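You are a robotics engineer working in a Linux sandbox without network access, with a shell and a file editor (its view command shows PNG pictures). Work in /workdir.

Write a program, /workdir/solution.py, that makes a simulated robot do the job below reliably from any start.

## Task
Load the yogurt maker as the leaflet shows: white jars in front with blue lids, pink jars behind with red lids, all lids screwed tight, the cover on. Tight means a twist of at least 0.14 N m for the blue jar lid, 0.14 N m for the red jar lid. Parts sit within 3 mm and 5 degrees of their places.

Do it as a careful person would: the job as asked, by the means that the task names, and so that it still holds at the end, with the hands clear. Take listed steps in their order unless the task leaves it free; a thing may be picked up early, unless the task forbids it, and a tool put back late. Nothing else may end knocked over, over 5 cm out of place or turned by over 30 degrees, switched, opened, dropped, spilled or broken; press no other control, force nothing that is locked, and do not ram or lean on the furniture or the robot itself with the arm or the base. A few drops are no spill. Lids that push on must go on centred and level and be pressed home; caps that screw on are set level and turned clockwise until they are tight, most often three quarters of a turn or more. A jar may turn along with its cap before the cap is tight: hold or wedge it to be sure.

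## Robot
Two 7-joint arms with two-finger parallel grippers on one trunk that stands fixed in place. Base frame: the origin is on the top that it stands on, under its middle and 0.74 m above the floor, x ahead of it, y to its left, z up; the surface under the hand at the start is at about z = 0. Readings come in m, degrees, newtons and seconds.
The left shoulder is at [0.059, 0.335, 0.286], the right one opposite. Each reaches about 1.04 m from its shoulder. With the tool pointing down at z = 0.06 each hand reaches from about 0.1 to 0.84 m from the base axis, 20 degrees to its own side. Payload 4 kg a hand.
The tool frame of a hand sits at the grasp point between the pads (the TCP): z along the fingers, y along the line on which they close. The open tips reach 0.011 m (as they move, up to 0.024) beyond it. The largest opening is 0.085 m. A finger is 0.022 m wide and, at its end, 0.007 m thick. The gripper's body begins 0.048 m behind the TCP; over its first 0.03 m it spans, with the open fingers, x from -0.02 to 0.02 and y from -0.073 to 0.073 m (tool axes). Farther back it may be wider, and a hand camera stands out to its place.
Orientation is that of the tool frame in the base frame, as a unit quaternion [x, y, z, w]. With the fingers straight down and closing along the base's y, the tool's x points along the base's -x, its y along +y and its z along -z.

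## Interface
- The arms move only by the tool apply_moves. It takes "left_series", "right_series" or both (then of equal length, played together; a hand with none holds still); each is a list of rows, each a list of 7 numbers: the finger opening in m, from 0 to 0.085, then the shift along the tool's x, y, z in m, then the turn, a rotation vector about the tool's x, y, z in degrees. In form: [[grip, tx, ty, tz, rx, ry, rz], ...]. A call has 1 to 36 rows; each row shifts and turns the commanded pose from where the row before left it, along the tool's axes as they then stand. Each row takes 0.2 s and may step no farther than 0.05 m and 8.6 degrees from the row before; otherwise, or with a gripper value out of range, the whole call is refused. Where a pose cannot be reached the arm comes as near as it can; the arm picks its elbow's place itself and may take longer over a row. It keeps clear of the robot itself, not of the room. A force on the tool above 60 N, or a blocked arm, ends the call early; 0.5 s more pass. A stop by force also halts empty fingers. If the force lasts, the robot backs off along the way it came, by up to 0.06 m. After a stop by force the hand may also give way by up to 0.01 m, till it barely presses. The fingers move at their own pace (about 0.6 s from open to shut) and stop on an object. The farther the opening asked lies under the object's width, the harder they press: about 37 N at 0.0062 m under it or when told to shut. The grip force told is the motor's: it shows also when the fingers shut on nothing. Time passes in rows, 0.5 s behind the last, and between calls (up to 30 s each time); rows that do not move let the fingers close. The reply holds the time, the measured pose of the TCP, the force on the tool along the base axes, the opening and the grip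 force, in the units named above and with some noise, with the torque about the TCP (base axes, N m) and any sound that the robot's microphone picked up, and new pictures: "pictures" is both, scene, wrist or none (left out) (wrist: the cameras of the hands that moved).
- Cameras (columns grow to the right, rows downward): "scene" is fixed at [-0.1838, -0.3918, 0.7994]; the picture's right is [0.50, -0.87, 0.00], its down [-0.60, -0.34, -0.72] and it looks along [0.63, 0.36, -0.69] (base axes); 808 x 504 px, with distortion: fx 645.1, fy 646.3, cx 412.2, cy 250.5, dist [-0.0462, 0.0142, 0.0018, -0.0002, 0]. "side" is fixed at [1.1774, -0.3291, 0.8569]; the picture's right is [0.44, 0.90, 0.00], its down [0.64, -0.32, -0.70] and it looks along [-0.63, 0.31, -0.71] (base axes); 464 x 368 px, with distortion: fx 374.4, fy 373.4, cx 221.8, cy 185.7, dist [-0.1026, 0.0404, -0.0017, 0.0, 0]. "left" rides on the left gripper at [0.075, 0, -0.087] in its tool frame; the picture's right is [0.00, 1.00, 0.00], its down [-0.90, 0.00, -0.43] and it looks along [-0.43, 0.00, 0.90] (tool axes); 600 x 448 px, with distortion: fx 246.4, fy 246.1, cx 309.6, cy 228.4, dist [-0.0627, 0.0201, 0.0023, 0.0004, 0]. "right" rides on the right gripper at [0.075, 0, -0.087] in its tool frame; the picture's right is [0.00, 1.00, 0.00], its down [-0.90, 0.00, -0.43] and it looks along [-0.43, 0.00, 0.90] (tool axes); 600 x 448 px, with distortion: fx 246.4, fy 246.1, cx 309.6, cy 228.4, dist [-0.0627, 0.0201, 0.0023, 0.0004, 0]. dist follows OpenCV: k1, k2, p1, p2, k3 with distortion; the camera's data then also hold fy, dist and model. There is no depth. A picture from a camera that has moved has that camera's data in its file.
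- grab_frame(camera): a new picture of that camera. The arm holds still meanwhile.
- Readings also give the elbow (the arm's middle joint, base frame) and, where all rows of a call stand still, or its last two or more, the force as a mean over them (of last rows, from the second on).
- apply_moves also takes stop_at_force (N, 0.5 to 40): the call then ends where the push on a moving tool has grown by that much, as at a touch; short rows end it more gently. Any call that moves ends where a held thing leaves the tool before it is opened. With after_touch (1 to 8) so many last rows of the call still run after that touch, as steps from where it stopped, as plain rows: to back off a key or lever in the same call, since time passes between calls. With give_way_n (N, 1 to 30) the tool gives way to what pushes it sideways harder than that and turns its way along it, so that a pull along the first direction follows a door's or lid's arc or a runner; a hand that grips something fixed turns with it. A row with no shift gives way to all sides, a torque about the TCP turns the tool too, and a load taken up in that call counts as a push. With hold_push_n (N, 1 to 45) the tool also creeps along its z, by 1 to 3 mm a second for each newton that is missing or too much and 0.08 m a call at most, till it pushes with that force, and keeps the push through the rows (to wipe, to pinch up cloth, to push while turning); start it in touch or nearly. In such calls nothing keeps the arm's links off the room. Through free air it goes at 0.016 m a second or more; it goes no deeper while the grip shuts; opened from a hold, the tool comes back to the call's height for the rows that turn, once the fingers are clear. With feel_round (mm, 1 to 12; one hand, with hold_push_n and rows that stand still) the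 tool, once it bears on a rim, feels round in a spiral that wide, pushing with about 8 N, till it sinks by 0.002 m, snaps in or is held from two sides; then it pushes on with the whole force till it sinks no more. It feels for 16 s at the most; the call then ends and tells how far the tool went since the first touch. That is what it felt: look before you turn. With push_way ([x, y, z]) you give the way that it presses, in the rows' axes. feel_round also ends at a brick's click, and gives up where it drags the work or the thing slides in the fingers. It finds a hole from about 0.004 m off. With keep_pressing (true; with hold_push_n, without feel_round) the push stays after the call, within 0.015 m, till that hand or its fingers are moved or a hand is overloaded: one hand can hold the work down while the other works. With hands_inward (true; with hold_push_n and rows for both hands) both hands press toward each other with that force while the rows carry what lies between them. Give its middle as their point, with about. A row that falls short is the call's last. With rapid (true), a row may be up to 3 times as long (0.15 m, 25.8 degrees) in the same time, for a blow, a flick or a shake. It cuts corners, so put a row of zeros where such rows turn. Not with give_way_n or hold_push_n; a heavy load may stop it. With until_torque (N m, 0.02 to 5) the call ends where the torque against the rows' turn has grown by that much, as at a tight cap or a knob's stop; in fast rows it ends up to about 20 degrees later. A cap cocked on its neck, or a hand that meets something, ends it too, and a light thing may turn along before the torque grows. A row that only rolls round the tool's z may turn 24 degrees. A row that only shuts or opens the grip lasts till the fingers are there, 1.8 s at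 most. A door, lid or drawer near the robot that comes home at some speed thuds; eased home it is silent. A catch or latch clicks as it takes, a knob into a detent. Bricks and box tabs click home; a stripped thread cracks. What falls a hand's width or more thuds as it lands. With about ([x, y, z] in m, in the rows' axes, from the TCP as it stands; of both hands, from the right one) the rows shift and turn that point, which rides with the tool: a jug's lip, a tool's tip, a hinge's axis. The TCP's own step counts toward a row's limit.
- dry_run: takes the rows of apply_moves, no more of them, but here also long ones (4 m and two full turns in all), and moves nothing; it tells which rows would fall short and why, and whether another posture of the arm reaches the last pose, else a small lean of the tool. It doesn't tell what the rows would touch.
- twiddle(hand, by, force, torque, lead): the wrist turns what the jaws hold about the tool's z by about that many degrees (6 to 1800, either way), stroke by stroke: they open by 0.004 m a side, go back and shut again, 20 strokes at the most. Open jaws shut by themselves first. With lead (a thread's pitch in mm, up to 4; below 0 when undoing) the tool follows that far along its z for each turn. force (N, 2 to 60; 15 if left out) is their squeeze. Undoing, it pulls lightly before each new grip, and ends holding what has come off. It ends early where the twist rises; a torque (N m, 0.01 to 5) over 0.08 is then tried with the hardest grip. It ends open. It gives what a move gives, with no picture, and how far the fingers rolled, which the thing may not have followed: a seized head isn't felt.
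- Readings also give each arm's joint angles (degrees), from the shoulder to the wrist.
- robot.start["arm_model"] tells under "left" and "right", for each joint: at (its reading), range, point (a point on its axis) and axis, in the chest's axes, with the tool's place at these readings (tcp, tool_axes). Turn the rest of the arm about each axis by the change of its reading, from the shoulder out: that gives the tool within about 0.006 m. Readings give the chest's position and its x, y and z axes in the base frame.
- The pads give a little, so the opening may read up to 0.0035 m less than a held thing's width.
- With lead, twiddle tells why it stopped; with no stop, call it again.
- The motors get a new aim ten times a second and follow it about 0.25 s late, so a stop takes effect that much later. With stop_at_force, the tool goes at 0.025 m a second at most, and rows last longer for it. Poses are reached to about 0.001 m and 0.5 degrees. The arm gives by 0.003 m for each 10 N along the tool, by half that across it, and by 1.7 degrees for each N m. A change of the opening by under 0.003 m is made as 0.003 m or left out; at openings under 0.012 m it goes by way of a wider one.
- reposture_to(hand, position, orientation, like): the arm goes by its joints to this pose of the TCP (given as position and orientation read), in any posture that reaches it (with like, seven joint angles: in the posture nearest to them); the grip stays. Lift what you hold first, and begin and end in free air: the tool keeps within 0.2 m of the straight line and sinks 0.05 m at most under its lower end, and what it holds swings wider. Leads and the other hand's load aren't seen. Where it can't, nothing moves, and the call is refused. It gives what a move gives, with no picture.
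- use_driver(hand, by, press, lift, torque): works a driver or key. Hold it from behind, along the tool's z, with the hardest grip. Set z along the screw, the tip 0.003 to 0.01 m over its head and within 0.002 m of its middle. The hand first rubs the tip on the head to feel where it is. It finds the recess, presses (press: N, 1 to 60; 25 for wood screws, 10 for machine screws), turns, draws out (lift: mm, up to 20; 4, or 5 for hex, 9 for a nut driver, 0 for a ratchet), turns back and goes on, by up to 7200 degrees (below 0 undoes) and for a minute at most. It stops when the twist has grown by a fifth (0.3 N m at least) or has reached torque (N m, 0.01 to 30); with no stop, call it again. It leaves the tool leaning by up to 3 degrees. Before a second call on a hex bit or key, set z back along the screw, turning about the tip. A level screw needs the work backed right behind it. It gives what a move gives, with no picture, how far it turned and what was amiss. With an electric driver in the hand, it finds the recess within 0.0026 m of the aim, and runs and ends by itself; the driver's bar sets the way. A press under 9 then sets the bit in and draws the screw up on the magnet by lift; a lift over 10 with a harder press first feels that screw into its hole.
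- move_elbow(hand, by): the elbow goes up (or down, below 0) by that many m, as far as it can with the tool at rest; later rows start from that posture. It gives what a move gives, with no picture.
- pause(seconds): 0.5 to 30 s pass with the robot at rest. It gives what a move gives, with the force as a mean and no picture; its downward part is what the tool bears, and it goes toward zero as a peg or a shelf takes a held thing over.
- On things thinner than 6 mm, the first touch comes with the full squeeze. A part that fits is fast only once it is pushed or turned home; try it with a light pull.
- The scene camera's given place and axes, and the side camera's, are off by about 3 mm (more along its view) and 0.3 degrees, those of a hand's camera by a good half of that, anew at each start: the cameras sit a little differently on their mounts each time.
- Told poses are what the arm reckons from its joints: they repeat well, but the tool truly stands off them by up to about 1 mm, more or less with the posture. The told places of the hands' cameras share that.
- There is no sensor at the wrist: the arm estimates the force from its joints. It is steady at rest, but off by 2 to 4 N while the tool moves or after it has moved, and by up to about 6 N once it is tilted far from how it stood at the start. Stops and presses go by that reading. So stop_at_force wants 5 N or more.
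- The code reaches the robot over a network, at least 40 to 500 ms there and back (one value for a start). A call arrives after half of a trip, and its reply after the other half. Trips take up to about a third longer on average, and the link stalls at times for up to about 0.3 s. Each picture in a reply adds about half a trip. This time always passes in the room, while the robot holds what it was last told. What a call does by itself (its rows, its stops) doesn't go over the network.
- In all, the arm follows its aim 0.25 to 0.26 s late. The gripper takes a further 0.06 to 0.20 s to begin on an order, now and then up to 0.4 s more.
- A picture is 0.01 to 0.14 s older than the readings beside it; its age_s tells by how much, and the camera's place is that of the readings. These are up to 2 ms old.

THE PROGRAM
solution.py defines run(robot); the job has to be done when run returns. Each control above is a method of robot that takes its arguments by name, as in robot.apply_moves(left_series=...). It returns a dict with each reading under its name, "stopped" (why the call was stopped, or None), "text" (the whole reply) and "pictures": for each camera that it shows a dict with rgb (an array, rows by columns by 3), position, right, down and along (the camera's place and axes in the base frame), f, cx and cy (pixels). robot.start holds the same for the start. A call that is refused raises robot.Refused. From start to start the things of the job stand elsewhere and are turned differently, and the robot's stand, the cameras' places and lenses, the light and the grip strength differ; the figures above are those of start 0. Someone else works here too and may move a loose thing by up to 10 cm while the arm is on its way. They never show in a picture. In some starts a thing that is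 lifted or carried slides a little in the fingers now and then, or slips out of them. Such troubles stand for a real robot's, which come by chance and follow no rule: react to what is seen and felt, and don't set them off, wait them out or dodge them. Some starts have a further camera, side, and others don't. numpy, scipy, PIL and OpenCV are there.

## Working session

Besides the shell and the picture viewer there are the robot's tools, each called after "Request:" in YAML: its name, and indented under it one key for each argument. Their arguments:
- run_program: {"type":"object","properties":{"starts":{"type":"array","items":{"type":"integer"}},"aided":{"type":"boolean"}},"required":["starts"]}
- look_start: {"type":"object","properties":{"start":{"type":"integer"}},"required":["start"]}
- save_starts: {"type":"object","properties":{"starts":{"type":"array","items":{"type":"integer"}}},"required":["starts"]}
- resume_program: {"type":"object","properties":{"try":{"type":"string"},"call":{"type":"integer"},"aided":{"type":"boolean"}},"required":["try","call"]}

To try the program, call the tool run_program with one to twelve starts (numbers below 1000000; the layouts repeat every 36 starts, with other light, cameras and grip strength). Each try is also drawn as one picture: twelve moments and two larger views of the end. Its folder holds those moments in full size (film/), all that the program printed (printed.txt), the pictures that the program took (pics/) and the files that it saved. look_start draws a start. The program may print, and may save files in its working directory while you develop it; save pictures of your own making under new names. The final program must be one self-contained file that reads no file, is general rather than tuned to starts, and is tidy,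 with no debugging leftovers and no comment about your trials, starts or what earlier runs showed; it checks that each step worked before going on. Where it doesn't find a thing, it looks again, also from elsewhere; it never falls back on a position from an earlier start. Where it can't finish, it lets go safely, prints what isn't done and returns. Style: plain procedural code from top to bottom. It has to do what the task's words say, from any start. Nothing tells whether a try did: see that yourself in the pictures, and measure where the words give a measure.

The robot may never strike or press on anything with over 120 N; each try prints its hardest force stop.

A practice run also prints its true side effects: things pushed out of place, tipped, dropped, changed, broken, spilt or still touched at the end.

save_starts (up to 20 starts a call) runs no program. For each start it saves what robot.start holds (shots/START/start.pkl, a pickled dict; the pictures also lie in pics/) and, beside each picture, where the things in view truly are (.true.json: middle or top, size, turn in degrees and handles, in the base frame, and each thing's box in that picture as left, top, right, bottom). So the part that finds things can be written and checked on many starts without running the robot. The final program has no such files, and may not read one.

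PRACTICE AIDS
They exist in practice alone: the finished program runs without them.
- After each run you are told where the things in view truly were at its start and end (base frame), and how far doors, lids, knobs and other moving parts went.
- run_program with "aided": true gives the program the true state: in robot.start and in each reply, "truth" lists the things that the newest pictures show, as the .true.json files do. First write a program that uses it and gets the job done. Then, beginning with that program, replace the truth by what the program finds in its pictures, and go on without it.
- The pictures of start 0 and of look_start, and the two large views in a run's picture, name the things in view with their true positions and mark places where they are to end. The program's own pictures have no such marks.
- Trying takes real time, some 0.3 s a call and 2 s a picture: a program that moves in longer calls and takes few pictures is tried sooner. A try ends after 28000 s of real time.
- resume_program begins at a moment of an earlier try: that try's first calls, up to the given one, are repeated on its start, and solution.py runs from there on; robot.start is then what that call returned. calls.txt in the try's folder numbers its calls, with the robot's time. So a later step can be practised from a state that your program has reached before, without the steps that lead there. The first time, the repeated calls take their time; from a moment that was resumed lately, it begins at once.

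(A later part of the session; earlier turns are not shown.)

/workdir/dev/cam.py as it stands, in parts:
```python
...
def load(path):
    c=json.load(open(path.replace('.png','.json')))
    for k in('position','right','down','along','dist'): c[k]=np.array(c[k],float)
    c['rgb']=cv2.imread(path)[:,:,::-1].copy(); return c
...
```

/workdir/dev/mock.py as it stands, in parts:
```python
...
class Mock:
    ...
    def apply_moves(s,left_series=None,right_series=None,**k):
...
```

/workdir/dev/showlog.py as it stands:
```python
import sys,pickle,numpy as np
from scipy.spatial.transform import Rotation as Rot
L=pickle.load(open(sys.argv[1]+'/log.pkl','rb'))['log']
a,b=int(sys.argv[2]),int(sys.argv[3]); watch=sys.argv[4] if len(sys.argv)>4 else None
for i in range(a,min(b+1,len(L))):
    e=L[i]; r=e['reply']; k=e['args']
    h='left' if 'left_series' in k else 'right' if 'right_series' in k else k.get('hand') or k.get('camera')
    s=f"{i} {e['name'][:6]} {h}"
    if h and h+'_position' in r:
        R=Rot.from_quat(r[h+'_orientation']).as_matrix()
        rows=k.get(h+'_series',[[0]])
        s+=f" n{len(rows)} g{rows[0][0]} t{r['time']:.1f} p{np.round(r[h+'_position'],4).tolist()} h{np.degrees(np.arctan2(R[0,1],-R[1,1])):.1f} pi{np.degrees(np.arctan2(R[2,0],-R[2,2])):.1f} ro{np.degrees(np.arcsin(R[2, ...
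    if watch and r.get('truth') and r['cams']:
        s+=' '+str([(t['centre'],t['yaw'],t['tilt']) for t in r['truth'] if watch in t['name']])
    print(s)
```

Request:
run_program:
  starts: [51,52,55,21,22,24,27,28,70,48,62,68]
  aided: true

```text
start 51: the program ran to its end; ended at 1228 s after 574 calls; force stops 0; side effects: none; picture: runs/033_start51/film.png
truly, at the start (base frame, m): yogurt maker base middle [0.537, 0.035, 0.027], turned 4.0 degrees; white yogurt jar middle [0.337, -0.102, 0.033], turned 5.0 degrees; white yogurt jar middle [0.24, 0.134, 0.033], turned 1.0 degrees; white yogurt jar middle [0.186, -0.202, 0.033], turned -13.0 degrees; pink yogurt jar middle [0.312, 0.029, 0.033], turned 16.0 degrees; pink yogurt jar middle [0.26, -0.066, 0.033], turned -4.0 degrees; pink yogurt jar middle [0.229, 0.031, 0.033], turned 10.0 degrees; clear cover middle [0.884, 0.038, 0.039], turned -6.0 degrees; blue jar lid middle [0.434, -0.168, 0.007], turned 0.0 degrees; blue jar lid middle [0.602, -0.183, 0.007], turned 168.0 degrees; blue jar lid middle [0.778, -0.177, 0.007], turned 154.0 degrees; red jar lid middle [0.52, -0.16, 0.007], turned 17.0 degrees; red jar lid middle [0.686, -0.129, 0.007], turned 8.0 degrees; red jar lid middle [0.88, -0.113, 0.007], turned 137.0 degrees; yogurt maker leaflet middle [0.506, 0.253, 0.133], turned 0.0 degrees
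truly, at the end (base frame, m): yogurt maker base middle [0.537, 0.036, 0.027], turned 4.0 degrees; white yogurt jar middle [0.615, 0.003, 0.051], turned 107.0 degrees; white yogurt jar middle [0.463, -0.007, 0.051], turned 104.0 degrees; white yogurt jar middle [0.539, -0.002, 0.051], turned 142.0 degrees; pink yogurt jar middle [0.611, 0.08, 0.051], turned 72.0 degrees; pink yogurt jar middle [0.459, 0.07, 0.051], turned 116.0 degrees; pink yogurt jar middle [0.534, 0.074, 0.051], turned 122.0 degrees; clear cover middle [0.537, 0.036, 0.085], turned 4.0 degrees; blue jar lid middle [0.539, -0.002, 0.079], turned 56.0 degrees; blue jar lid middle [0.615, 0.003, 0.079], turned -134.0 degrees; blue jar lid middle [0.463, -0.007, 0.079], turned -128.0 degrees; red jar lid middle [0.611, 0.08, 0.079], turned 28.0 degrees; red jar lid middle [0.534, 0.074, 0.079], turned 44.0 degrees; red jar lid middle [0.459, 0.07, 0.079], turned 129.0 degrees; yogurt maker leaflet middle [0.506, 0.253, 0.133], turned 0.0 degrees
[55 t120] confirm pink jar False q0.03 [0.2359 0.0335 0.    ] err [-35.8 -39.5   0. ]
[56 t122] PICK False pink jar right 68 0 0.0764 
[70 t140] search 6 []

start 52: the program ran to its end; ended at 1268 s after 624 calls; force stops 0; side effects: none; picture: runs/033_start52/film.png
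truly, at the start (base frame, m): yogurt maker base middle [0.616, 0.07, 0.027], turned -1.0 degrees; white yogurt jar middle [0.386, -0.071, 0.033], turned 3.0 degrees; white yogurt jar middle [0.322, 0.128, 0.033], turned -21.0 degrees; white yogurt jar middle [0.235, -0.082, 0.033], turned -23.0 degrees; pink yogurt jar middle [0.43, 0.166, 0.033], turned 13.0 degrees; pink yogurt jar middle [0.326, 0.025, 0.033], turned 34.0 degrees; pink yogurt jar middle [0.199, 0.098, 0.033], turned -14.0 degrees; clear cover middle [0.929, 0.062, 0.039], turned -8.0 degrees; blue jar lid middle [0.602, -0.191, 0.007], turned -101.0 degrees; blue jar lid middle [0.674, -0.096, 0.007], turned 27.0 degrees; blue jar lid middle [0.732, -0.216, 0.007], turned 16.0 degrees; red jar lid middle [0.556, -0.083, 0.007], turned 17.0 degrees; red jar lid middle [0.785, -0.115, 0.007], turned 99.0 degrees; red jar lid middle [0.907, -0.179, 0.007], turned 24.0 degrees; yogurt maker leaflet middle [0.551, 0.329, 0.133], turned -1.0 degrees
truly, at the end (base frame, m): yogurt maker base middle [0.617, 0.07, 0.027], turned -1.0 degrees; white yogurt jar middle [0.692, 0.032, 0.051], turned 88.0 degrees; white yogurt jar middle [0.539, 0.034, 0.051], turned -177.0 degrees; white yogurt jar middle [0.615, 0.033, 0.051], turned 154.0 degrees; pink yogurt jar middle [0.617, 0.11, 0.051], turned -176.0 degrees; pink yogurt jar middle [0.693, 0.108, 0.051], turned -132.0 degrees; pink yogurt jar middle [0.542, 0.111, 0.051], turned 169.0 degrees; clear cover middle [0.616, 0.071, 0.085], turned -1.0 degrees; blue jar lid middle [0.692, 0.032, 0.079], turned -77.0 degrees; blue jar lid middle [0.539, 0.034, 0.079], turned 139.0 degrees; blue jar lid middle [0.615, 0.033, 0.079], turned 129.0 degrees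; red jar lid middle [0.693, 0.108, 0.079], turned 140.0 degrees; red jar lid middle [0.617, 0.11, 0.079], turned 164.0 degrees; red jar lid middle [0.542, 0.111, 0.079], turned 95.0 degrees; yogurt maker leaflet middle [0.551, 0.329, 0.133], turned -1.0 degrees
[45 t94] confirm pink jar False q0.00 [0.3265 0.0252 0.    ] err [-82.5 -10.8   0. ]
[46 t95] PICK False pink jar left 308 0 0.0764 
[59 t109] search 6 []
A red lid is down on its jar, but its twist read only 0.13 N m.

start 55: the program ran to its end; ended at 1338 s after 640 calls; force stops 0; side effects: none; picture: runs/033_start55/film.png
truly, at the start (base frame, m): yogurt maker base middle [0.59, 0.078, 0.027], turned 3.0 degrees; white yogurt jar middle [0.385, -0.074, 0.033], turned -2.0 degrees; white yogurt jar middle [0.288, 0.157, 0.033], turned 18.0 degrees; white yogurt jar middle [0.293, -0.098, 0.033], turned 5.0 degrees; pink yogurt jar middle [0.397, 0.092, 0.033], turned -4.0 degrees; pink yogurt jar middle [0.312, 0.002, 0.033], turned 13.0 degrees; pink yogurt jar middle [0.187, 0.016, 0.033], turned 27.0 degrees; clear cover middle [0.942, 0.075, 0.039], turned 2.0 degrees; blue jar lid middle [0.497, -0.12, 0.007], turned 7.0 degrees; blue jar lid middle [0.663, -0.11, 0.007], turned 16.0 degrees; blue jar lid middle [0.823, -0.084, 0.007], turned -4.0 degrees; red jar lid middle [0.577, -0.138, 0.007], turned 11.0 degrees; red jar lid middle [0.746, -0.112, 0.007], turned -11.0 degrees; red jar lid middle [0.913, -0.123, 0.007], turned -1.0 degrees; yogurt maker leaflet middle [0.575, 0.304, 0.133], turned -3.0 degrees
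truly, at the end (base frame, m): yogurt maker base middle [0.591, 0.079, 0.027], turned 2.0 degrees; white yogurt jar middle [0.668, 0.045, 0.051], turned 124.0 degrees; white yogurt jar middle [0.515, 0.038, 0.051], turned 135.0 degrees; white yogurt jar middle [0.591, 0.041, 0.051], turned -177.0 degrees; pink yogurt jar middle [0.588, 0.117, 0.051], turned 178.0 degrees; pink yogurt jar middle [0.665, 0.121, 0.051], turned -104.0 degrees; pink yogurt jar middle [0.513, 0.114, 0.051], turned -166.0 degrees; clear cover middle [0.59, 0.078, 0.085], turned 3.0 degrees; blue jar lid middle [0.668, 0.045, 0.079], turned 81.0 degrees; blue jar lid middle [0.591, 0.041, 0.079], turned 105.0 degrees; blue jar lid middle [0.515, 0.038, 0.079], turned 54.0 degrees; red jar lid middle [0.665, 0.121, 0.079], turned 111.0 degrees; red jar lid middle [0.588, 0.117, 0.079], turned 62.0 degrees; red jar lid middle [0.513, 0.114, 0.079], turned 39.0 degrees
[62 t134] STOP stopped in row 6 (left hand): the held thing left the tool; the commanded pose is now the measured one
[63 t136] PICK False pink jar left 345 0 0.0 
[75 t150] search 6 []
[79 t163] PICK False pink jar lying left 315 0 0.0755 AWRY
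[109 t235] turned over left [ 0.408 -0.211  0.104]
[122 t252] search 6 []
[357 t753] confirm white jar False q0.00 [ 0.3861 -0.0749  0.    ] err [43.1 60.1  0. ]
[358 t755] PICK False white jar left 330 0 0.0755 
[372 t773] search 6 []

start 21: the program ran to its end; ended at 1125 s after 561 calls; force stops 0; side effects: none; picture: runs/033_start21/film.png
truly, at the start (base frame, m): yogurt maker base middle [0.58, 0.07, 0.027], turned 2.0 degrees; white yogurt jar middle [0.4, -0.026, 0.033], turned 6.0 degrees; white yogurt jar middle [0.323, 0.063, 0.033], turned -13.0 degrees; white yogurt jar middle [0.201, -0.07, 0.033], turned 19.0 degrees; pink yogurt jar middle [0.401, 0.062, 0.033], turned 5.0 degrees; pink yogurt jar middle [0.366, -0.127, 0.033], turned 8.0 degrees; pink yogurt jar middle [0.23, 0.095, 0.033], turned 22.0 degrees; clear cover middle [0.902, 0.1, 0.039], turned 0.0 degrees; blue jar lid middle [0.467, -0.106, 0.007], turned 0.0 degrees; blue jar lid middle [0.661, -0.107, 0.007], turned -2.0 degrees; blue jar lid middle [0.84, -0.079, 0.007], turned 55.0 degrees; red jar lid middle [0.564, -0.124, 0.007], turned 21.0 degrees; red jar lid middle [0.751, -0.141, 0.007], turned -1.0 degrees; red jar lid middle [0.944, -0.142, 0.007], turned -44.0 degrees; yogurt maker leaflet middle [0.499, 0.305, 0.133], turned -2.0 degrees
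truly, at the end (base frame, m): yogurt maker base middle [0.581, 0.07, 0.027], turned 2.0 degrees; white yogurt jar middle [0.581, 0.033, 0.051], turned 98.0 degrees; white yogurt jar middle [0.505, 0.029, 0.051], turned 75.0 degrees; white yogurt jar middle [0.658, 0.036, 0.051], turned 115.0 degrees; pink yogurt jar middle [0.578, 0.108, 0.051], turned 91.0 degrees; pink yogurt jar middle [0.655, 0.112, 0.051], turned 159.0 degrees; pink yogurt jar middle [0.503, 0.106, 0.051], turned 161.0 degrees; clear cover middle [0.582, 0.069, 0.085], turned 2.0 degrees; blue jar lid middle [0.658, 0.036, 0.079], turned 36.0 degrees; blue jar lid middle [0.581, 0.033, 0.079], turned 32.0 degrees; blue jar lid middle [0.505, 0.029, 0.079], turned 81.0 degrees; red jar lid middle [0.655, 0.112, 0.079], turned 37.0 degrees; red jar lid middle [0.578, 0.108, 0.079], turned 7.0 degrees; red jar lid middle [0.503, 0.106, 0.079], turned -27.0 degrees; yogurt maker leaflet middle [0.499, 0.305, 0.133], turned -2.0 degrees
[523 t1056] confirm cover False q0.08 [0.9012 0.1002 0.    ] err [-92.2  24.2   0. ] yaw -0.2
[524 t1057] PICK False cover left 0 45 0.0444 
[538 t1076] search 6 []
[545 t1095] STOP stopped in row 6 (left hand): the arm was blocked; the commanded pose is now the measured one
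[546 t1098] STOP stopped in row 5 (left hand): the arm was blocked; the commanded pose is now the measured one
[547 t1100] STOP stopped in row 4 (left hand): the arm was blocked; the commanded pose is now the measured one
[561 t1125] no travel left [  0.41   0.26   0.5  -40.    10.  ]

start 22: the program ran to its end; ended at 1153 s after 545 calls; force stops 0; side effects: none; picture: runs/033_start22/film.png
truly, at the start (base frame, m): yogurt maker base middle [0.495, 0.09, 0.027], turned -5.0 degrees; white yogurt jar middle [0.291, -0.069, 0.033], turned 7.0 degrees; white yogurt jar middle [0.252, 0.159, 0.033], turned -30.0 degrees; white yogurt jar middle [0.157, -0.162, 0.033], turned 29.0 degrees; pink yogurt jar middle [0.292, 0.034, 0.033], turned -2.0 degrees; pink yogurt jar middle [0.197, -0.006, 0.033], turned 33.0 degrees; pink yogurt jar middle [0.149, 0.208, 0.033], turned 28.0 degrees; clear cover middle [0.812, 0.096, 0.039], turned -8.0 degrees; blue jar lid middle [0.391, -0.099, 0.007], turned -5.0 degrees; blue jar lid middle [0.57, -0.071, 0.007], turned -6.0 degrees; blue jar lid middle [0.665, -0.196, 0.007], turned 82.0 degrees; red jar lid middle [0.483, -0.112, 0.007], turned 8.0 degrees; red jar lid middle [0.719, -0.08, 0.007], turned 25.0 degrees; red jar lid middle [0.866, -0.07, 0.007], turned -14.0 degrees; yogurt maker leaflet middle [0.442, 0.327, 0.133], turned 2.0 degrees
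truly, at the end (base frame, m): yogurt maker base middle [0.495, 0.09, 0.027], turned -4.0 degrees; white yogurt jar middle [0.567, 0.047, 0.051], turned 155.0 degrees; white yogurt jar middle [0.417, 0.059, 0.051], turned 53.0 degrees; white yogurt jar middle [0.491, 0.053, 0.051], turned -172.0 degrees; pink yogurt jar middle [0.573, 0.122, 0.051], turned -94.0 degrees; pink yogurt jar middle [0.498, 0.129, 0.051], turned -172.0 degrees; pink yogurt jar middle [0.423, 0.135, 0.051], turned 66.0 degrees; clear cover middle [0.496, 0.09, 0.085], turned -5.0 degrees; blue jar lid middle [0.491, 0.053, 0.079], turned 53.0 degrees; blue jar lid middle [0.417, 0.059, 0.079], turned -19.0 degrees; blue jar lid middle [0.567, 0.047, 0.079], turned -169.0 degrees; red jar lid middle [0.573, 0.122, 0.079], turned 153.0 degrees; red jar lid middle [0.498, 0.129, 0.079], turned 28.0 degrees; red jar lid middle [0.423, 0.135, 0.079], turned -6.0 degrees; yogurt maker leaflet middle [0.442, 0.327, 0.133], turned 2.0 degrees

start 24: the program ran to its end; ended at 1332 s after 628 calls; force stops 0; side effects: none; picture: runs/033_start24/film.png
truly, at the start (base frame, m): yogurt maker base middle [0.583, 0.031, 0.027], turned 3.0 degrees; white yogurt jar middle [0.398, -0.051, 0.033], turned 2.0 degrees; white yogurt jar middle [0.319, 0.09, 0.033], turned 13.0 degrees; white yogurt jar middle [0.194, -0.068, 0.033], turned 19.0 degrees; pink yogurt jar middle [0.4, 0.025, 0.033], turned 0.0 degrees; pink yogurt jar middle [0.384, -0.136, 0.033], turned 3.0 degrees; pink yogurt jar middle [0.183, 0.054, 0.033], turned -4.0 degrees; clear cover middle [0.896, 0.013, 0.039], turned -15.0 degrees; blue jar lid middle [0.478, -0.187, 0.007], turned 19.0 degrees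; blue jar lid middle [0.664, -0.156, 0.007], turned 0.0 degrees; blue jar lid middle [0.83, -0.16, 0.007], turned -84.0 degrees; red jar lid middle [0.583, -0.137, 0.007], turned 10.0 degrees; red jar lid middle [0.743, -0.201, 0.007], turned 10.0 degrees; red jar lid middle [0.938, -0.167, 0.007], turned -6.0 degrees; yogurt maker leaflet middle [0.651, 0.272, 0.133], turned -2.0 degrees
truly, at the end (base frame, m): yogurt maker base middle [0.582, 0.032, 0.027], turned 2.0 degrees; white yogurt jar middle [0.583, -0.005, 0.051], turned 147.0 degrees; white yogurt jar middle [0.66, -0.002, 0.051], turned 137.0 degrees; white yogurt jar middle [0.507, -0.009, 0.051], turned 132.0 degrees; pink yogurt jar middle [0.504, 0.067, 0.051], turned 143.0 degrees; pink yogurt jar middle [0.658, 0.074, 0.051], turned -38.0 degrees; pink yogurt jar middle [0.58, 0.07, 0.051], turned 145.0 degrees; clear cover middle [0.583, 0.031, 0.085], turned 3.0 degrees; blue jar lid middle [0.66, -0.002, 0.079], turned 31.0 degrees; blue jar lid middle [0.583, -0.005, 0.079], turned 27.0 degrees; blue jar lid middle [0.507, -0.009, 0.079], turned -61.0 degrees; red jar lid middle [0.658, 0.074, 0.079], turned 43.0 degrees; red jar lid middle [0.58, 0.07, 0.079], turned 14.0 degrees; red jar lid middle [0.504, 0.067, 0.079], turned 33.0 degrees
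[42 t97] STOP stopped in row 6 (left hand): the held thing left the tool; the commanded pose is now the measured one
[43 t100] PICK False pink jar left 292 0 0.0 
[56 t116] search 6 []
[59 t129] PICK False pink jar lying left 300 0 0.0768 AWRY
[89 t201] turned over left [ 0.403 -0.212  0.102]
[102 t217] search 6 []
[219 t469] confirm red lid False q0.00 [ 0.7428 -0.1993  0.    ] err [-72.2  39.7   0. ]
[220 t472] PICK False red lid right 8 0 0.0739 
[233 t488] search 6 []

start 27: the program ran to its end; ended at 1134 s after 553 calls; force stops 0; side effects: none; picture: runs/033_start27/film.png
truly, at the start (base frame, m): yogurt maker base middle [0.52, 0.095, 0.027], turned -2.0 degrees; white yogurt jar middle [0.309, -0.074, 0.033], turned 23.0 degrees; white yogurt jar middle [0.249, 0.157, 0.033], turned -29.0 degrees; white yogurt jar middle [0.149, -0.126, 0.033], turned 26.0 degrees; pink yogurt jar middle [0.302, 0.075, 0.033], turned -5.0 degrees; pink yogurt jar middle [0.195, -0.036, 0.033], turned -4.0 degrees; pink yogurt jar middle [0.171, 0.07, 0.033], turned -18.0 degrees; clear cover middle [0.843, 0.055, 0.039], turned -9.0 degrees; blue jar lid middle [0.397, -0.087, 0.007], turned -4.0 degrees; blue jar lid middle [0.561, -0.109, 0.007], turned 10.0 degrees; blue jar lid middle [0.698, -0.173, 0.007], turned 0.0 degrees; red jar lid middle [0.48, -0.145, 0.007], turned 10.0 degrees; red jar lid middle [0.689, -0.098, 0.007], turned 9.0 degrees; red jar lid middle [0.852, -0.112, 0.007], turned 6.0 degrees; yogurt maker leaflet middle [0.441, 0.318, 0.133], turned 0.0 degrees
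truly, at the end (base frame, m): yogurt maker base middle [0.52, 0.095, 0.027], turned -2.0 degrees; white yogurt jar middle [0.594, 0.055, 0.051], turned 101.0 degrees; white yogurt jar middle [0.443, 0.061, 0.051], turned 19.0 degrees; white yogurt jar middle [0.518, 0.057, 0.051], turned 129.0 degrees; pink yogurt jar middle [0.522, 0.134, 0.051], turned 109.0 degrees; pink yogurt jar middle [0.598, 0.131, 0.051], turned 145.0 degrees; pink yogurt jar middle [0.446, 0.137, 0.051], turned -123.0 degrees; clear cover middle [0.522, 0.095, 0.085], turned -2.0 degrees; blue jar lid middle [0.443, 0.061, 0.079], turned -9.0 degrees; blue jar lid middle [0.594, 0.055, 0.079], turned 28.0 degrees; blue jar lid middle [0.518, 0.057, 0.079], turned 16.0 degrees; red jar lid middle [0.598, 0.131, 0.079], turned 1.0 degrees; red jar lid middle [0.522, 0.134, 0.079], turned 16.0 degrees; red jar lid middle [0.446, 0.137, 0.079], turned 93.0 degrees; yogurt maker leaflet middle [0.441, 0.318, 0.133], turned 0.0 degrees

start 28: the program ran to its end; ended at 1411 s after 563 calls; force stops 0; side effects: none; picture: runs/033_start28/film.png
truly, at the start (base frame, m): yogurt maker base middle [0.6, 0.091, 0.027], turned 3.0 degrees; white yogurt jar middle [0.411, -0.017, 0.033], turned -2.0 degrees; white yogurt jar middle [0.38, 0.15, 0.033], turned 3.0 degrees; white yogurt jar middle [0.301, 0.049, 0.033], turned 2.0 degrees; pink yogurt jar middle [0.381, 0.066, 0.033], turned -20.0 degrees; pink yogurt jar middle [0.335, -0.047, 0.033], turned 9.0 degrees; pink yogurt jar middle [0.228, -0.007, 0.033], turned 8.0 degrees; clear cover middle [0.925, 0.061, 0.039], turned -5.0 degrees; blue jar lid middle [0.426, -0.126, 0.007], turned -155.0 degrees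; blue jar lid middle [0.654, -0.102, 0.007], turned -4.0 degrees; blue jar lid middle [0.824, -0.102, 0.007], turned 7.0 degrees; red jar lid middle [0.561, -0.143, 0.007], turned -13.0 degrees; red jar lid middle [0.734, -0.111, 0.007], turned 5.0 degrees; red jar lid middle [0.93, -0.12, 0.007], turned 9.0 degrees; yogurt maker leaflet middle [0.589, 0.317, 0.133], turned -3.0 degrees
truly, at the end (base frame, m): yogurt maker base middle [0.601, 0.091, 0.027], turned 3.0 degrees; white yogurt jar middle [0.678, 0.058, 0.051], turned 54.0 degrees; white yogurt jar middle [0.525, 0.05, 0.051], turned 91.0 degrees; white yogurt jar middle [0.601, 0.053, 0.051], turned 85.0 degrees; pink yogurt jar middle [0.523, 0.126, 0.051], turned 172.0 degrees; pink yogurt jar middle [0.674, 0.134, 0.051], turned 119.0 degrees; pink yogurt jar middle [0.599, 0.13, 0.051], turned -171.0 degrees; clear cover middle [0.973, 0.1, 0.039], turned -4.0 degrees; blue jar lid middle [0.678, 0.058, 0.079], turned -122.0 degrees; blue jar lid middle [0.601, 0.053, 0.079], turned 19.0 degrees; blue jar lid middle [0.525, 0.05, 0.079], turned 46.0 degrees; red jar lid middle [0.674, 0.134, 0.079], turned 5.0 degrees; red jar lid middle [0.599, 0.13, 0.079], turned 14.0 degrees; red jar lid middle [0.523, 0.126, 0.079], turned 97.0 degrees
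[533 t1329] confirm cover False q0.02 [0.9259 0.0612 0.    ] err [-77.8 -26.8   0. ] yaw 0.7
[534 t1333] PICK False cover left 355 45 0.0444 
[548 t1359] search 6 []
[555 t1382] STOP stopped in row 6 (left hand): the arm was blocked; the commanded pose is now the measured one
[556 t1385] STOP stopped in row 5 (left hand): the arm was blocked; the commanded pose is now the measured one
[557 t1388] STOP stopped in row 4 (left hand): the arm was blocked; the commanded pose is now the measured one
[558 t1393] no travel left [ 0.593  0.092  0.188  2.78  55.   ]
[558 t1393] PUT False cover None off [355.6   8.3] yaw -6.8
[558 t1393] no travel left [9.93000e-01 9.00000e-02 1.88000e-01 3.55958e+02 5.50000e+01]
Stopped: the cover can't be set down. Not done: cover.
[558 t1393] no travel left [9.93000e-01 9.00000e-02 1.88000e-01 3.55958e+02 5.50000e+01]

start 70: the program ran to its end; ended at 1281 s after 582 calls; force stops 0; side effects: none; picture: runs/033_start70/film.png
truly, at the start (base frame, m): yogurt maker base middle [0.43, -0.247, 0.027], turned -89.0 degrees; white yogurt jar middle [0.313, -0.044, 0.033], turned -88.0 degrees; white yogurt jar middle [0.503, 0.052, 0.033], turned -69.0 degrees; white yogurt jar middle [0.217, 0.066, 0.033], turned -55.0 degrees; pink yogurt jar middle [0.462, -0.045, 0.033], turned -94.0 degrees; pink yogurt jar middle [0.206, -0.044, 0.033], turned -119.0 degrees; pink yogurt jar middle [0.379, 0.11, 0.033], turned -124.0 degrees; clear cover middle [0.453, -0.583, 0.039], turned -86.0 degrees; blue jar lid middle [0.286, -0.148, 0.007], turned -94.0 degrees; blue jar lid middle [0.259, -0.309, 0.007], turned 166.0 degrees; blue jar lid middle [0.161, -0.36, 0.007], turned -58.0 degrees; red jar lid middle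 [0.257, -0.221, 0.007], turned -88.0 degrees; red jar lid middle [0.275, -0.425, 0.007], turned -28.0 degrees; red jar lid middle [0.169, -0.541, 0.007], turned -113.0 degrees; yogurt maker leaflet middle [0.681, -0.261, 0.133], turned -89.0 degrees
truly, at the end (base frame, m): yogurt maker base middle [0.431, -0.248, 0.027], turned -89.0 degrees; white yogurt jar middle [0.391, -0.171, 0.051], turned -112.0 degrees; white yogurt jar middle [0.393, -0.247, 0.051], turned 84.0 degrees; white yogurt jar middle [0.393, -0.323, 0.051], turned -52.0 degrees; pink yogurt jar middle [0.47, -0.322, 0.051], turned -66.0 degrees; pink yogurt jar middle [0.468, -0.246, 0.051], turned -58.0 degrees; pink yogurt jar middle [0.466, -0.17, 0.051], turned -101.0 degrees; clear cover middle [0.431, -0.249, 0.085], turned 91.0 degrees; blue jar lid middle [0.393, -0.323, 0.079], turned -75.0 degrees; blue jar lid middle [0.393, -0.247, 0.079], turned -151.0 degrees; blue jar lid middle [0.391, -0.171, 0.079], turned 38.0 degrees; red jar lid middle [0.47, -0.322, 0.079], turned -98.0 degrees; red jar lid middle [0.466, -0.17, 0.079], turned 16.0 degrees; red jar lid middle [0.468, -0.246, 0.079], turned -9.0 degrees
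[469 t1022] no travel left [  0.386  -0.167   0.128 -51.618  55.   ]
[469 t1022] PUT False blue lid 0 off [ 37.  253.9] yaw 74.3
[490 t1065] search 6 []
[511 t1113] no travel left [  0.391  -0.174   0.167 -57.196   0.   ]

start 48: the program ran to its end; ended at 1244 s after 569 calls; force stops 0; side effects: none; picture: runs/033_start48/film.png
truly, at the start (base frame, m): yogurt maker base middle [0.584, 0.059, 0.027], turned -5.0 degrees; white yogurt jar middle [0.396, -0.076, 0.033], turned 6.0 degrees; white yogurt jar middle [0.321, 0.093, 0.033], turned -17.0 degrees; white yogurt jar middle [0.216, -0.102, 0.033], turned -23.0 degrees; pink yogurt jar middle [0.398, 0.071, 0.033], turned -3.0 degrees; pink yogurt jar middle [0.314, -0.099, 0.033], turned -1.0 degrees; pink yogurt jar middle [0.22, -0.013, 0.033], turned -8.0 degrees; clear cover middle [0.902, 0.082, 0.039], turned 166.0 degrees; blue jar lid middle [0.488, -0.118, 0.007], turned 1.0 degrees; blue jar lid middle [0.67, -0.121, 0.007], turned 12.0 degrees; blue jar lid middle [0.823, -0.147, 0.007], turned 14.0 degrees; red jar lid middle [0.567, -0.102, 0.007], turned 19.0 degrees; red jar lid middle [0.745, -0.095, 0.007], turned 0.0 degrees; red jar lid middle [0.945, -0.073, 0.007], turned -4.0 degrees; yogurt maker leaflet middle [0.542, 0.321, 0.133], turned 2.0 degrees
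truly, at the end (base frame, m): yogurt maker base middle [0.585, 0.059, 0.027], turned -5.0 degrees; white yogurt jar middle [0.58, 0.021, 0.051], turned 110.0 degrees; white yogurt jar middle [0.505, 0.029, 0.051], turned 49.0 degrees; white yogurt jar middle [0.657, 0.015, 0.051], turned 104.0 degrees; pink yogurt jar middle [0.664, 0.091, 0.051], turned -157.0 degrees; pink yogurt jar middle [0.587, 0.097, 0.051], turned 105.0 degrees; pink yogurt jar middle [0.513, 0.105, 0.051], turned 143.0 degrees; clear cover middle [0.585, 0.058, 0.085], turned 174.0 degrees; blue jar lid middle [0.657, 0.015, 0.079], turned 68.0 degrees; blue jar lid middle [0.58, 0.021, 0.079], turned -11.0 degrees; blue jar lid middle [0.505, 0.029, 0.079], turned 27.0 degrees; red jar lid middle [0.664, 0.091, 0.079], turned -144.0 degrees; red jar lid middle [0.587, 0.097, 0.079], turned 36.0 degrees; red jar lid middle [0.513, 0.105, 0.079], turned 42.0 degrees; yogurt maker leaflet middle [0.542, 0.321, 0.133], turned 2.0 degrees
[72 t160] confirm pink jar False q0.00 [ 0.2191 -0.0143  0.    ] err [ -4.9 -70.3   0. ]
[73 t162] PICK False pink jar left 292 0 0.0759 
[86 t179] search 6 []
[569 t1244] no travel left [  0.41   0.26   0.5  -40.    10.  ]

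start 62: the program ran to its end; ended at 1200 s after 594 calls; force stops 0; side effects: none; picture: runs/033_start62/film.png
truly, at the start (base frame, m): yogurt maker base middle [0.6, 0.091, 0.027], turned -1.0 degrees; white yogurt jar middle [0.41, -0.041, 0.033], turned -14.0 degrees; white yogurt jar middle [0.311, 0.157, 0.033], turned 13.0 degrees; white yogurt jar middle [0.228, -0.031, 0.033], turned -27.0 degrees; pink yogurt jar middle [0.369, 0.067, 0.033], turned -27.0 degrees; pink yogurt jar middle [0.376, -0.144, 0.033], turned -5.0 degrees; pink yogurt jar middle [0.228, 0.092, 0.033], turned 19.0 degrees; clear cover middle [0.941, 0.082, 0.039], turned -1.0 degrees; blue jar lid middle [0.49, -0.108, 0.007], turned 1.0 degrees; blue jar lid middle [0.662, -0.091, 0.007], turned -53.0 degrees; blue jar lid middle [0.738, -0.18, 0.007], turned 17.0 degrees; red jar lid middle [0.566, -0.059, 0.007], turned 12.0 degrees; red jar lid middle [0.788, -0.099, 0.007], turned 5.0 degrees; red jar lid middle [0.907, -0.056, 0.007], turned -16.0 degrees; yogurt maker leaflet middle [0.539, 0.332, 0.133], turned 1.0 degrees
truly, at the end (base frame, m): yogurt maker base middle [0.601, 0.092, 0.027], turned -1.0 degrees; white yogurt jar middle [0.599, 0.054, 0.051], turned 137.0 degrees; white yogurt jar middle [0.523, 0.055, 0.051], turned -152.0 degrees; white yogurt jar middle [0.676, 0.053, 0.051], turned 61.0 degrees; pink yogurt jar middle [0.601, 0.131, 0.051], turned 83.0 degrees; pink yogurt jar middle [0.677, 0.129, 0.051], turned 163.0 degrees; pink yogurt jar middle [0.526, 0.132, 0.051], turned -161.0 degrees; clear cover middle [0.601, 0.093, 0.085], turned -1.0 degrees; blue jar lid middle [0.676, 0.053, 0.079], turned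 11.0 degrees; blue jar lid middle [0.599, 0.054, 0.079], turned 40.0 degrees; blue jar lid middle [0.523, 0.055, 0.079], turned 166.0 degrees; red jar lid middle [0.677, 0.129, 0.079], turned 107.0 degrees; red jar lid middle [0.601, 0.131, 0.079], turned 18.0 degrees; red jar lid middle [0.526, 0.132, 0.079], turned -15.0 degrees; yogurt maker leaflet middle [0.539, 0.332, 0.133], turned 1.0 degrees
[60 t128] confirm pink jar False q0.00 [0.368  0.0676 0.    ] err [-43.  -38.4   0. ]
[61 t129] PICK False pink jar left 322 0 0.0762 
[73 t143] search 6 []

start 68: the program ran to its end; ended at 1339 s after 559 calls; force stops 0; side effects: none; picture: runs/033_start68/film.png
truly, at the start (base frame, m): yogurt maker base middle [0.365, -0.1, 0.027], turned -90.0 degrees; white yogurt jar middle [0.272, 0.088, 0.033], turned -82.0 degrees; white yogurt jar middle [0.466, 0.12, 0.033], turned -108.0 degrees; white yogurt jar middle [0.255, 0.293, 0.033], turned -96.0 degrees; pink yogurt jar middle [0.377, 0.096, 0.033], turned -97.0 degrees; pink yogurt jar middle [0.149, 0.155, 0.033], turned -77.0 degrees; pink yogurt jar middle [0.338, 0.317, 0.033], turned -110.0 degrees; clear cover middle [0.393, -0.441, 0.039], turned -87.0 degrees; blue jar lid middle [0.126, -0.096, 0.007], turned -94.0 degrees; blue jar lid middle [0.214, -0.169, 0.007], turned -98.0 degrees; blue jar lid middle [0.151, -0.321, 0.007], turned -97.0 degrees; red jar lid middle [0.227, -0.09, 0.007], turned -92.0 degrees; red jar lid middle [0.247, -0.286, 0.007], turned -79.0 degrees; red jar lid middle [0.234, -0.408, 0.007], turned -118.0 degrees; yogurt maker leaflet middle [0.637, -0.054, 0.133], turned -88.0 degrees
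truly, at the end (base frame, m): yogurt maker base middle [0.365, -0.1, 0.027], turned -90.0 degrees; white yogurt jar middle [0.328, -0.176, 0.051], turned -81.0 degrees; white yogurt jar middle [0.328, -0.099, 0.051], turned -31.0 degrees; white yogurt jar middle [0.328, -0.023, 0.051], turned -50.0 degrees; pink yogurt jar middle [0.404, -0.099, 0.051], turned -35.0 degrees; pink yogurt jar middle [0.404, -0.176, 0.051], turned -71.0 degrees; pink yogurt jar middle [0.402, -0.025, 0.051], turned -112.0 degrees; clear cover middle [0.365, -0.099, 0.085], turned 90.0 degrees; blue jar lid middle [0.328, -0.176, 0.079], turned -63.0 degrees; blue jar lid middle [0.328, -0.099, 0.079], turned -149.0 degrees; blue jar lid middle [0.328, -0.023, 0.079], turned 106.0 degrees; red jar lid middle [0.404, -0.099, 0.079], turned -156.0 degrees; red jar lid middle [0.404, -0.176, 0.079], turned -80.0 degrees; red jar lid middle [0.402, -0.025, 0.079], turned -59.0 degrees
```

```bash
cd /workdir; python3 dev/showlog.py runs/033_start28 548 563 | cut -c1-230; python3 dev/showlog.py runs/033_start21 538 561 | cut -c1-230; python3 - <<'E'
import pickle
for r,a,b in(('28',550,559),('21',540,549)):
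    L=pickle.load(open(f'/workdir/runs/033_start{r}/log.pkl','rb'))['log']
    for i in range(a,b):
        e=L[i]['reply']
        if 'left_joint angles' in e: print(i,e['left_joint angles'],e['left_elbow'],[l for l in e['text'].split('\n') if 'reach' in l or 'lean' in l or 'short' in l or 'touch' in l])
E
```

```text
548 grab_f right
549 apply_ left n18 g0.044 t1370.7 p[0.9939, 0.0897, 0.1875] h-4.5 pi55.1 ro0.2 F[-0.5, 0.3, 2.3] T[-0.06, 0.0, 0.12] w0.0444  
550 grab_f left
551 apply_ left n20 g0.044 t1377.2 p[0.9927, 0.089, 0.1104] h-4.1 pi55.1 ro0.2 F[-0.2, 0.4, 3.1] T[0.06, 0.15, 0.14] w0.0444 {'stop_at_force': 6} 
552 grab_f left
553 apply_ left n7 g0.044 t1380.3 p[0.9919, 0.0902, 0.0839] h-4.0 pi55.4 ro-0.2 F[0.2, 0.5, 4.4] T[0.13, 0.3, 0.18] w0.0444 {'stop_at_force': 6} 
554 apply_ left n2 g0.0 t1382.3 p[0.992, 0.0904, 0.0836] h-4.2 pi55.4 ro-0.1 F[0.3, 0.7, 3.0] T[0.04, -0.16, 0.15] w0.0141  
555 apply_ left n6 g0.0 t1385.0 p[0.9801, 0.0957, 0.1015] h-4.1 pi50.1 ro-1.7 F[0.0, 1.5, -0.9] T[0.02, 0.06, -0.12] w0.0141  stopped in row 6 (left hand): the arm was blocked; the commanded pose 
556 apply_ left n5 g0.0 t1387.5 p[0.9711, 0.0994, 0.1181] h-4.2 pi46.3 ro-1.3 F[-0.2, 0.8, -1.4] T[-0.12, -0.06, 0.08] w0.0141  stopped in row 5 (left hand): the arm was blocked; the commanded pose 
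557 apply_ left n4 g0.0 t1389.7 p[0.9656, 0.1004, 0.1484] h-4.1 pi43.9 ro-0.4 F[-0.4, 0.1, 0.7] T[0.2, 0.11, 0.09] w0.0141  stopped in row 4 (left hand): the arm was blocked; the commanded pose 
558 apply_ left n2 g0.0 t1392.7 p[0.965, 0.0995, 0.1807] h-4.2 pi43.6 ro-0.2 F[-1.7, 2.1, -1.4] T[-0.17, -0.14, 0.02] w0.0141  
559 apply_ left n26 g0.0 t1399.8 p[0.966, 0.1006, 0.0866] h-4.1 pi44.1 ro0.1 F[-1.6, -0.6, 2.1] T[0.18, -0.27, 0.23] w0.0141 {'stop_at_force': 6} stopped in row 26 (left hand): the force on the tool changed by as muc
560 apply_ left n3 g0.0 t1401.7 p[0.9655, 0.0999, 0.0866] h-4.0 pi43.8 ro0.0 F[0.7, 1.1, 1.7] T[-0.08, -0.02, 0.18] w0.0141 {'stop_at_force': 6} stopped in row 3 (left hand): the force on the tool changed by as much
561 apply_ left n2 g0.03 t1403.3 p[0.9654, 0.1007, 0.0867] h-4.1 pi43.1 ro-0.0 F[0.3, 0.1, 1.6] T[0.12, -0.06, 0.22] w0.0303  
562 apply_ left n4 g0.03 t1405.8 p[0.9653, 0.1008, 0.1507] h-4.1 pi43.1 ro-0.0 F[-0.6, 0.1, 1.9] T[0.18, -0.14, 0.22] w0.0303  
563 apply_ left n17 g0.03 t1410.7 p[0.4088, 0.2628, 0.4989] h-40.0 pi10.2 ro-0.1 F[-1.4, -0.3, 1.2] T[0.18, -0.34, 0.14] w0.0303  
538 grab_f right
539 apply_ left n18 g0.044 t1087.1 p[0.9848, 0.0768, 0.1884] h-0.1 pi55.3 ro-0.1 F[-1.7, 1.1, -0.8] T[-0.25, -0.32, -0.29] w0.0444  
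540 grab_f left
541 apply_ left n20 g0.044 t1091.8 p[0.9841, 0.0769, 0.1095] h0.0 pi55.2 ro0.0 F[-1.8, 0.0, -1.7] T[-0.29, -0.32, -0.08] w0.0444 {'stop_at_force': 6} 
542 grab_f left
543 apply_ left n7 g0.044 t1094.0 p[0.9832, 0.0777, 0.0832] h0.0 pi55.2 ro0.0 F[-3.2, 1.6, -3.1] T[-0.33, -0.57, -0.31] w0.0444 {'stop_at_force': 6} 
544 apply_ left n2 g0.0 t1095.3 p[0.9833, 0.0773, 0.0836] h0.1 pi55.2 ro-0.1 F[-3.1, 0.9, -2.6] T[-0.17, -0.44, -0.23] w0.014  
545 apply_ left n6 g0.0 t1097.6 p[0.9718, 0.0821, 0.1064] h-0.2 pi50.6 ro-2.4 F[-0.4, 0.3, -5.3] T[-0.2, -0.13, -0.15] w0.014  stopped in row 6 (left hand): the arm was blocked; the commanded pose 
546 apply_ left n5 g0.0 t1099.8 p[0.9641, 0.0867, 0.124] h-0.1 pi47.0 ro-1.7 F[-0.7, 0.1, -2.9] T[-0.07, -0.06, -0.06] w0.014  stopped in row 5 (left hand): the arm was blocked; the commanded pose 
547 apply_ left n4 g0.0 t1101.7 p[0.9576, 0.0899, 0.14] h-0.2 pi44.3 ro-1.1 F[-1.9, 1.9, -5.9] T[-0.41, -0.4, -0.15] w0.014  stopped in row 4 (left hand): the arm was blocked; the commanded pose 
548 apply_ left n3 g0.0 t1102.9 p[0.9547, 0.0898, 0.1655] h-0.2 pi43.0 ro-0.7 F[-3.1, 0.1, -4.5] T[-0.14, -0.43, -0.1] w0.014  
549 apply_ left n15 g0.0 t1106.8 p[0.5741, 0.0692, 0.2021] h2.3 pi56.4 ro0.7 F[-1.0, 0.6, -5.7] T[-0.11, -0.43, -0.21] w0.014  
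550 grab_f left
551 apply_ left n1 g0.0 t1107.7 p[0.5719, 0.07, 0.2013] h6.2 pi55.2 ro0.1 F[-2.3, 1.2, -3.4] T[-0.29, -0.22, -0.31] w0.014  
552 apply_ left n17 g0.0 t1111.9 p[0.5724, 0.0702, 0.1376] h6.1 pi55.1 ro-0.0 F[-1.4, 2.2, -5.0] T[-0.32, -0.34, -0.39] w0.014 {'stop_at_force': 6} stopped in row 17 (left hand): the force on the tool changed by as muc
553 apply_ left n2 g0.0 t1113.1 p[0.5724, 0.07, 0.1376] h6.1 pi55.1 ro0.1 F[-1.3, 2.7, -4.4] T[-0.26, -0.24, -0.43] w0.014 {'stop_at_force': 6} stopped in row 2 (left hand): the force on the tool changed by as much
554 apply_ left n1 g0.0 t1113.8 p[0.5725, 0.07, 0.1421] h6.1 pi55.1 ro-0.0 F[-0.7, 0.4, -5.0] T[-0.24, -0.31, -0.32] w0.014  
555 apply_ left n1 g0.0 t1114.6 p[0.5719, 0.0697, 0.1419] h2.2 pi55.0 ro-0.0 F[-1.9, 1.6, -5.1] T[-0.19, -0.32, -0.4] w0.014  
556 apply_ left n5 g0.0 t1116.3 p[0.5724, 0.0698, 0.1297] h2.3 pi55.1 ro0.0 F[-2.0, 1.9, -4.0] T[-0.45, -0.31, -0.4] w0.014 {'stop_at_force': 6} stopped in row 5 (left hand): the force on the tool changed by as much
557 apply_ left n2 g0.0 t1117.4 p[0.5717, 0.0689, 0.1296] h2.3 pi55.2 ro0.0 F[-1.6, 2.0, -2.9] T[-0.39, -0.22, -0.25] w0.014 {'stop_at_force': 6} stopped in row 2 (left hand): the force on the tool changed by as much
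558 apply_ left n2 g0.03 t1118.8 p[0.5717, 0.0689, 0.1298] h2.3 pi54.7 ro0.1 F[-2.3, 2.2, -1.7] T[-0.33, -0.42, -0.46] w0.0304  
559 apply_ left n3 g0.03 t1119.9 p[0.5715, 0.0695, 0.1869] h2.3 pi54.7 ro0.1 F[-1.8, 1.3, -1.0] T[-0.42, -0.22, -0.3] w0.0304  
560 move_e left n1 g0 t1123.8 p[0.5719, 0.0694, 0.187] h2.3 pi54.8 ro0.1 F[-2.1, 1.2, -1.4] T[-0.28, -0.34, -0.33] w0.0304 {'by': 0.4} 
561 repost left n1 g0 t1125.1 p[0.5719, 0.0693, 0.1871] h2.4 pi54.8 ro0.1 F[-2.4, 1.2, -1.7] T[-0.19, -0.24, -0.26] w0.0304  
551 [24.0, 79.0, 29.9, 28.0, -17.3, 22.2, -15.5] [0.4401, 0.1668, 0.3628] []
553 [24.3, 81.0, 30.4, 28.7, -17.2, 19.5, -16.4] [0.442, 0.164, 0.3479] []
554 [24.3, 81.0, 30.3, 28.9, -17.2, 19.3, -16.2] [0.4421, 0.1639, 0.3492] []
555 [23.3, 78.8, 28.7, 25.5, -15.4, 29.5, -14.7] [0.442, 0.1719, 0.3641] []
556 [21.7, 77.6, 26.4, 21.5, -15.0, 37.7, -13.4] [0.445, 0.1829, 0.373] []
557 [20.1, 76.9, 25.1, 15.4, -14.9, 46.1, -13.1] [0.4468, 0.1949, 0.379] []
558 [17.6, 79.4, 24.5, 2.1, -13.8, 56.3, -14.9] [0.456, 0.21, 0.3609] []
541 [27.6, 79.8, 35.7, 27.5, -12.9, 24.9, -27.8] [0.431, 0.144, 0.3559] []
543 [27.7, 81.9, 36.2, 27.7, -12.8, 22.9, -29.0] [0.432, 0.142, 0.3409] []
544 [27.8, 81.9, 36.3, 27.7, -12.8, 22.9, -29.2] [0.432, 0.142, 0.3409] []
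545 [26.5, 79.3, 33.3, 24.4, -11.5, 32.4, -25.3] [0.4329, 0.151, 0.3599] []
546 [24.8, 77.5, 30.2, 21.8, -11.7, 38.9, -22.5] [0.4359, 0.1631, 0.374] []
547 [23.2, 77.0, 28.4, 17.3, -11.9, 45.6, -21.3] [0.4399, 0.1741, 0.3771] []
548 [21.5, 77.4, 27.6, 9.9, -12.1, 53.0, -20.9] [0.4452, 0.1851, 0.3741] []
```

View /workdir/runs/033_start28/film.png

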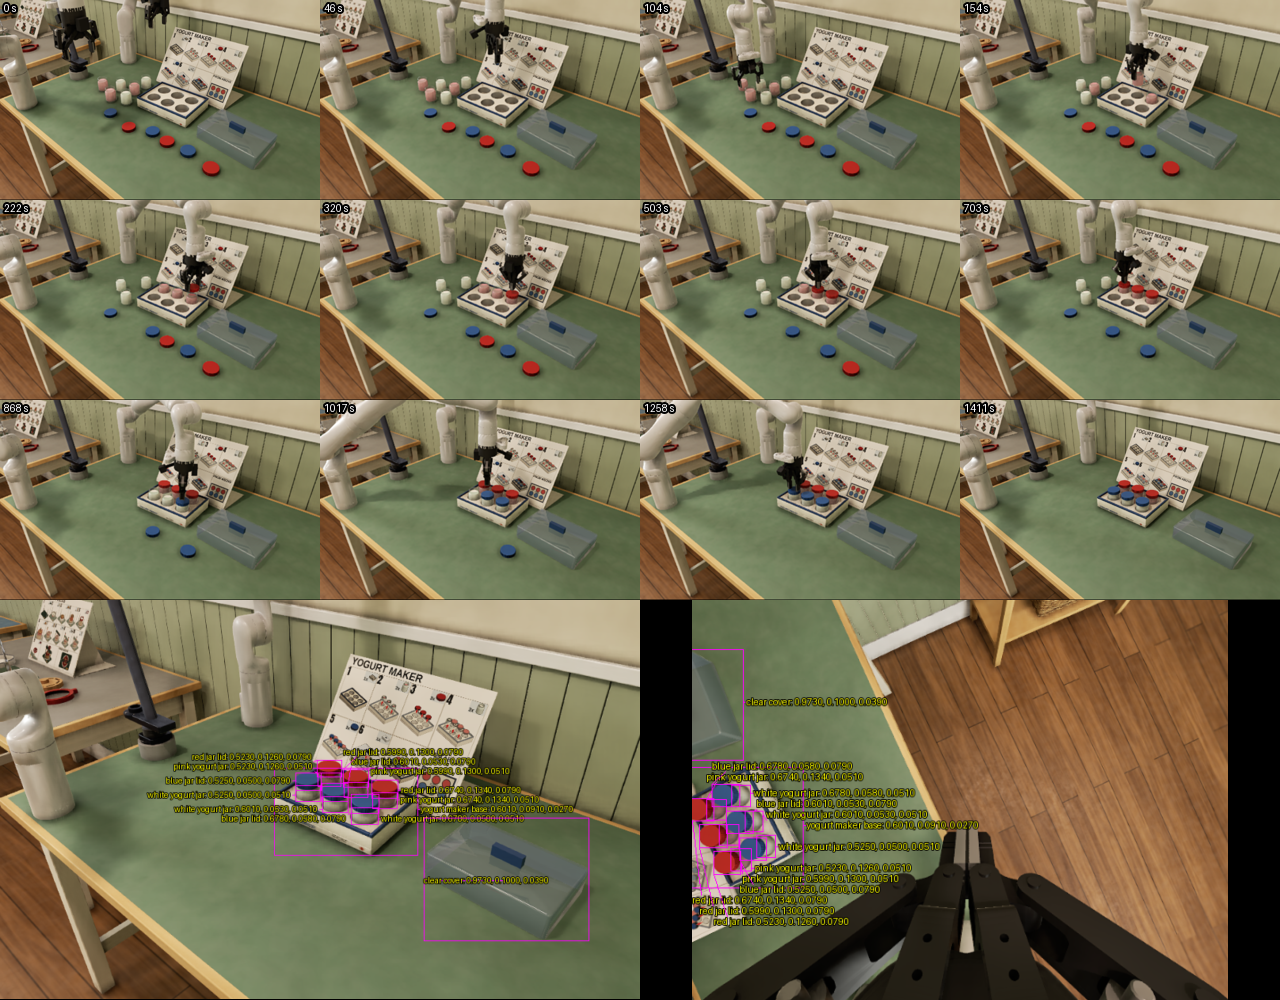

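```bash
cd /workdir; cat > solution.py <<'E'
import numpy as np
from scipy.spatial.transform import Rotation as R
def run(robot):
    r=robot.start
    def go(d,n,g=0.0):
        nonlocal r
        A=R.from_quat(r['left_orientation']).as_matrix()
        row=[g,*(A.T@np.array(d)/n),0,0,0]
        r=robot.apply_moves(left_series=[row]*n)
        A=R.from_quat(r['left_orientation']).as_matrix()
        print(d,n,r['time'],r['left_position'],'pitch %.1f'%np.degrees(np.arctan2(A[2,0],-A[2,2])),r['left_joint angles'],r['left_wrist_force'],(r['stopped'] or '')[:60])
    go([0,0,.02],10)
    go([0,0,.02],5)
    go([0,0,.02],5)
    r=robot.pause(seconds=2); print(r['left_position'])
    go([-.03,0,.02],5)
    go([0,0,.02],2)
    go([-.03,0,.02],2)
    print(r['text'])
E
```

```text
(no output)
```

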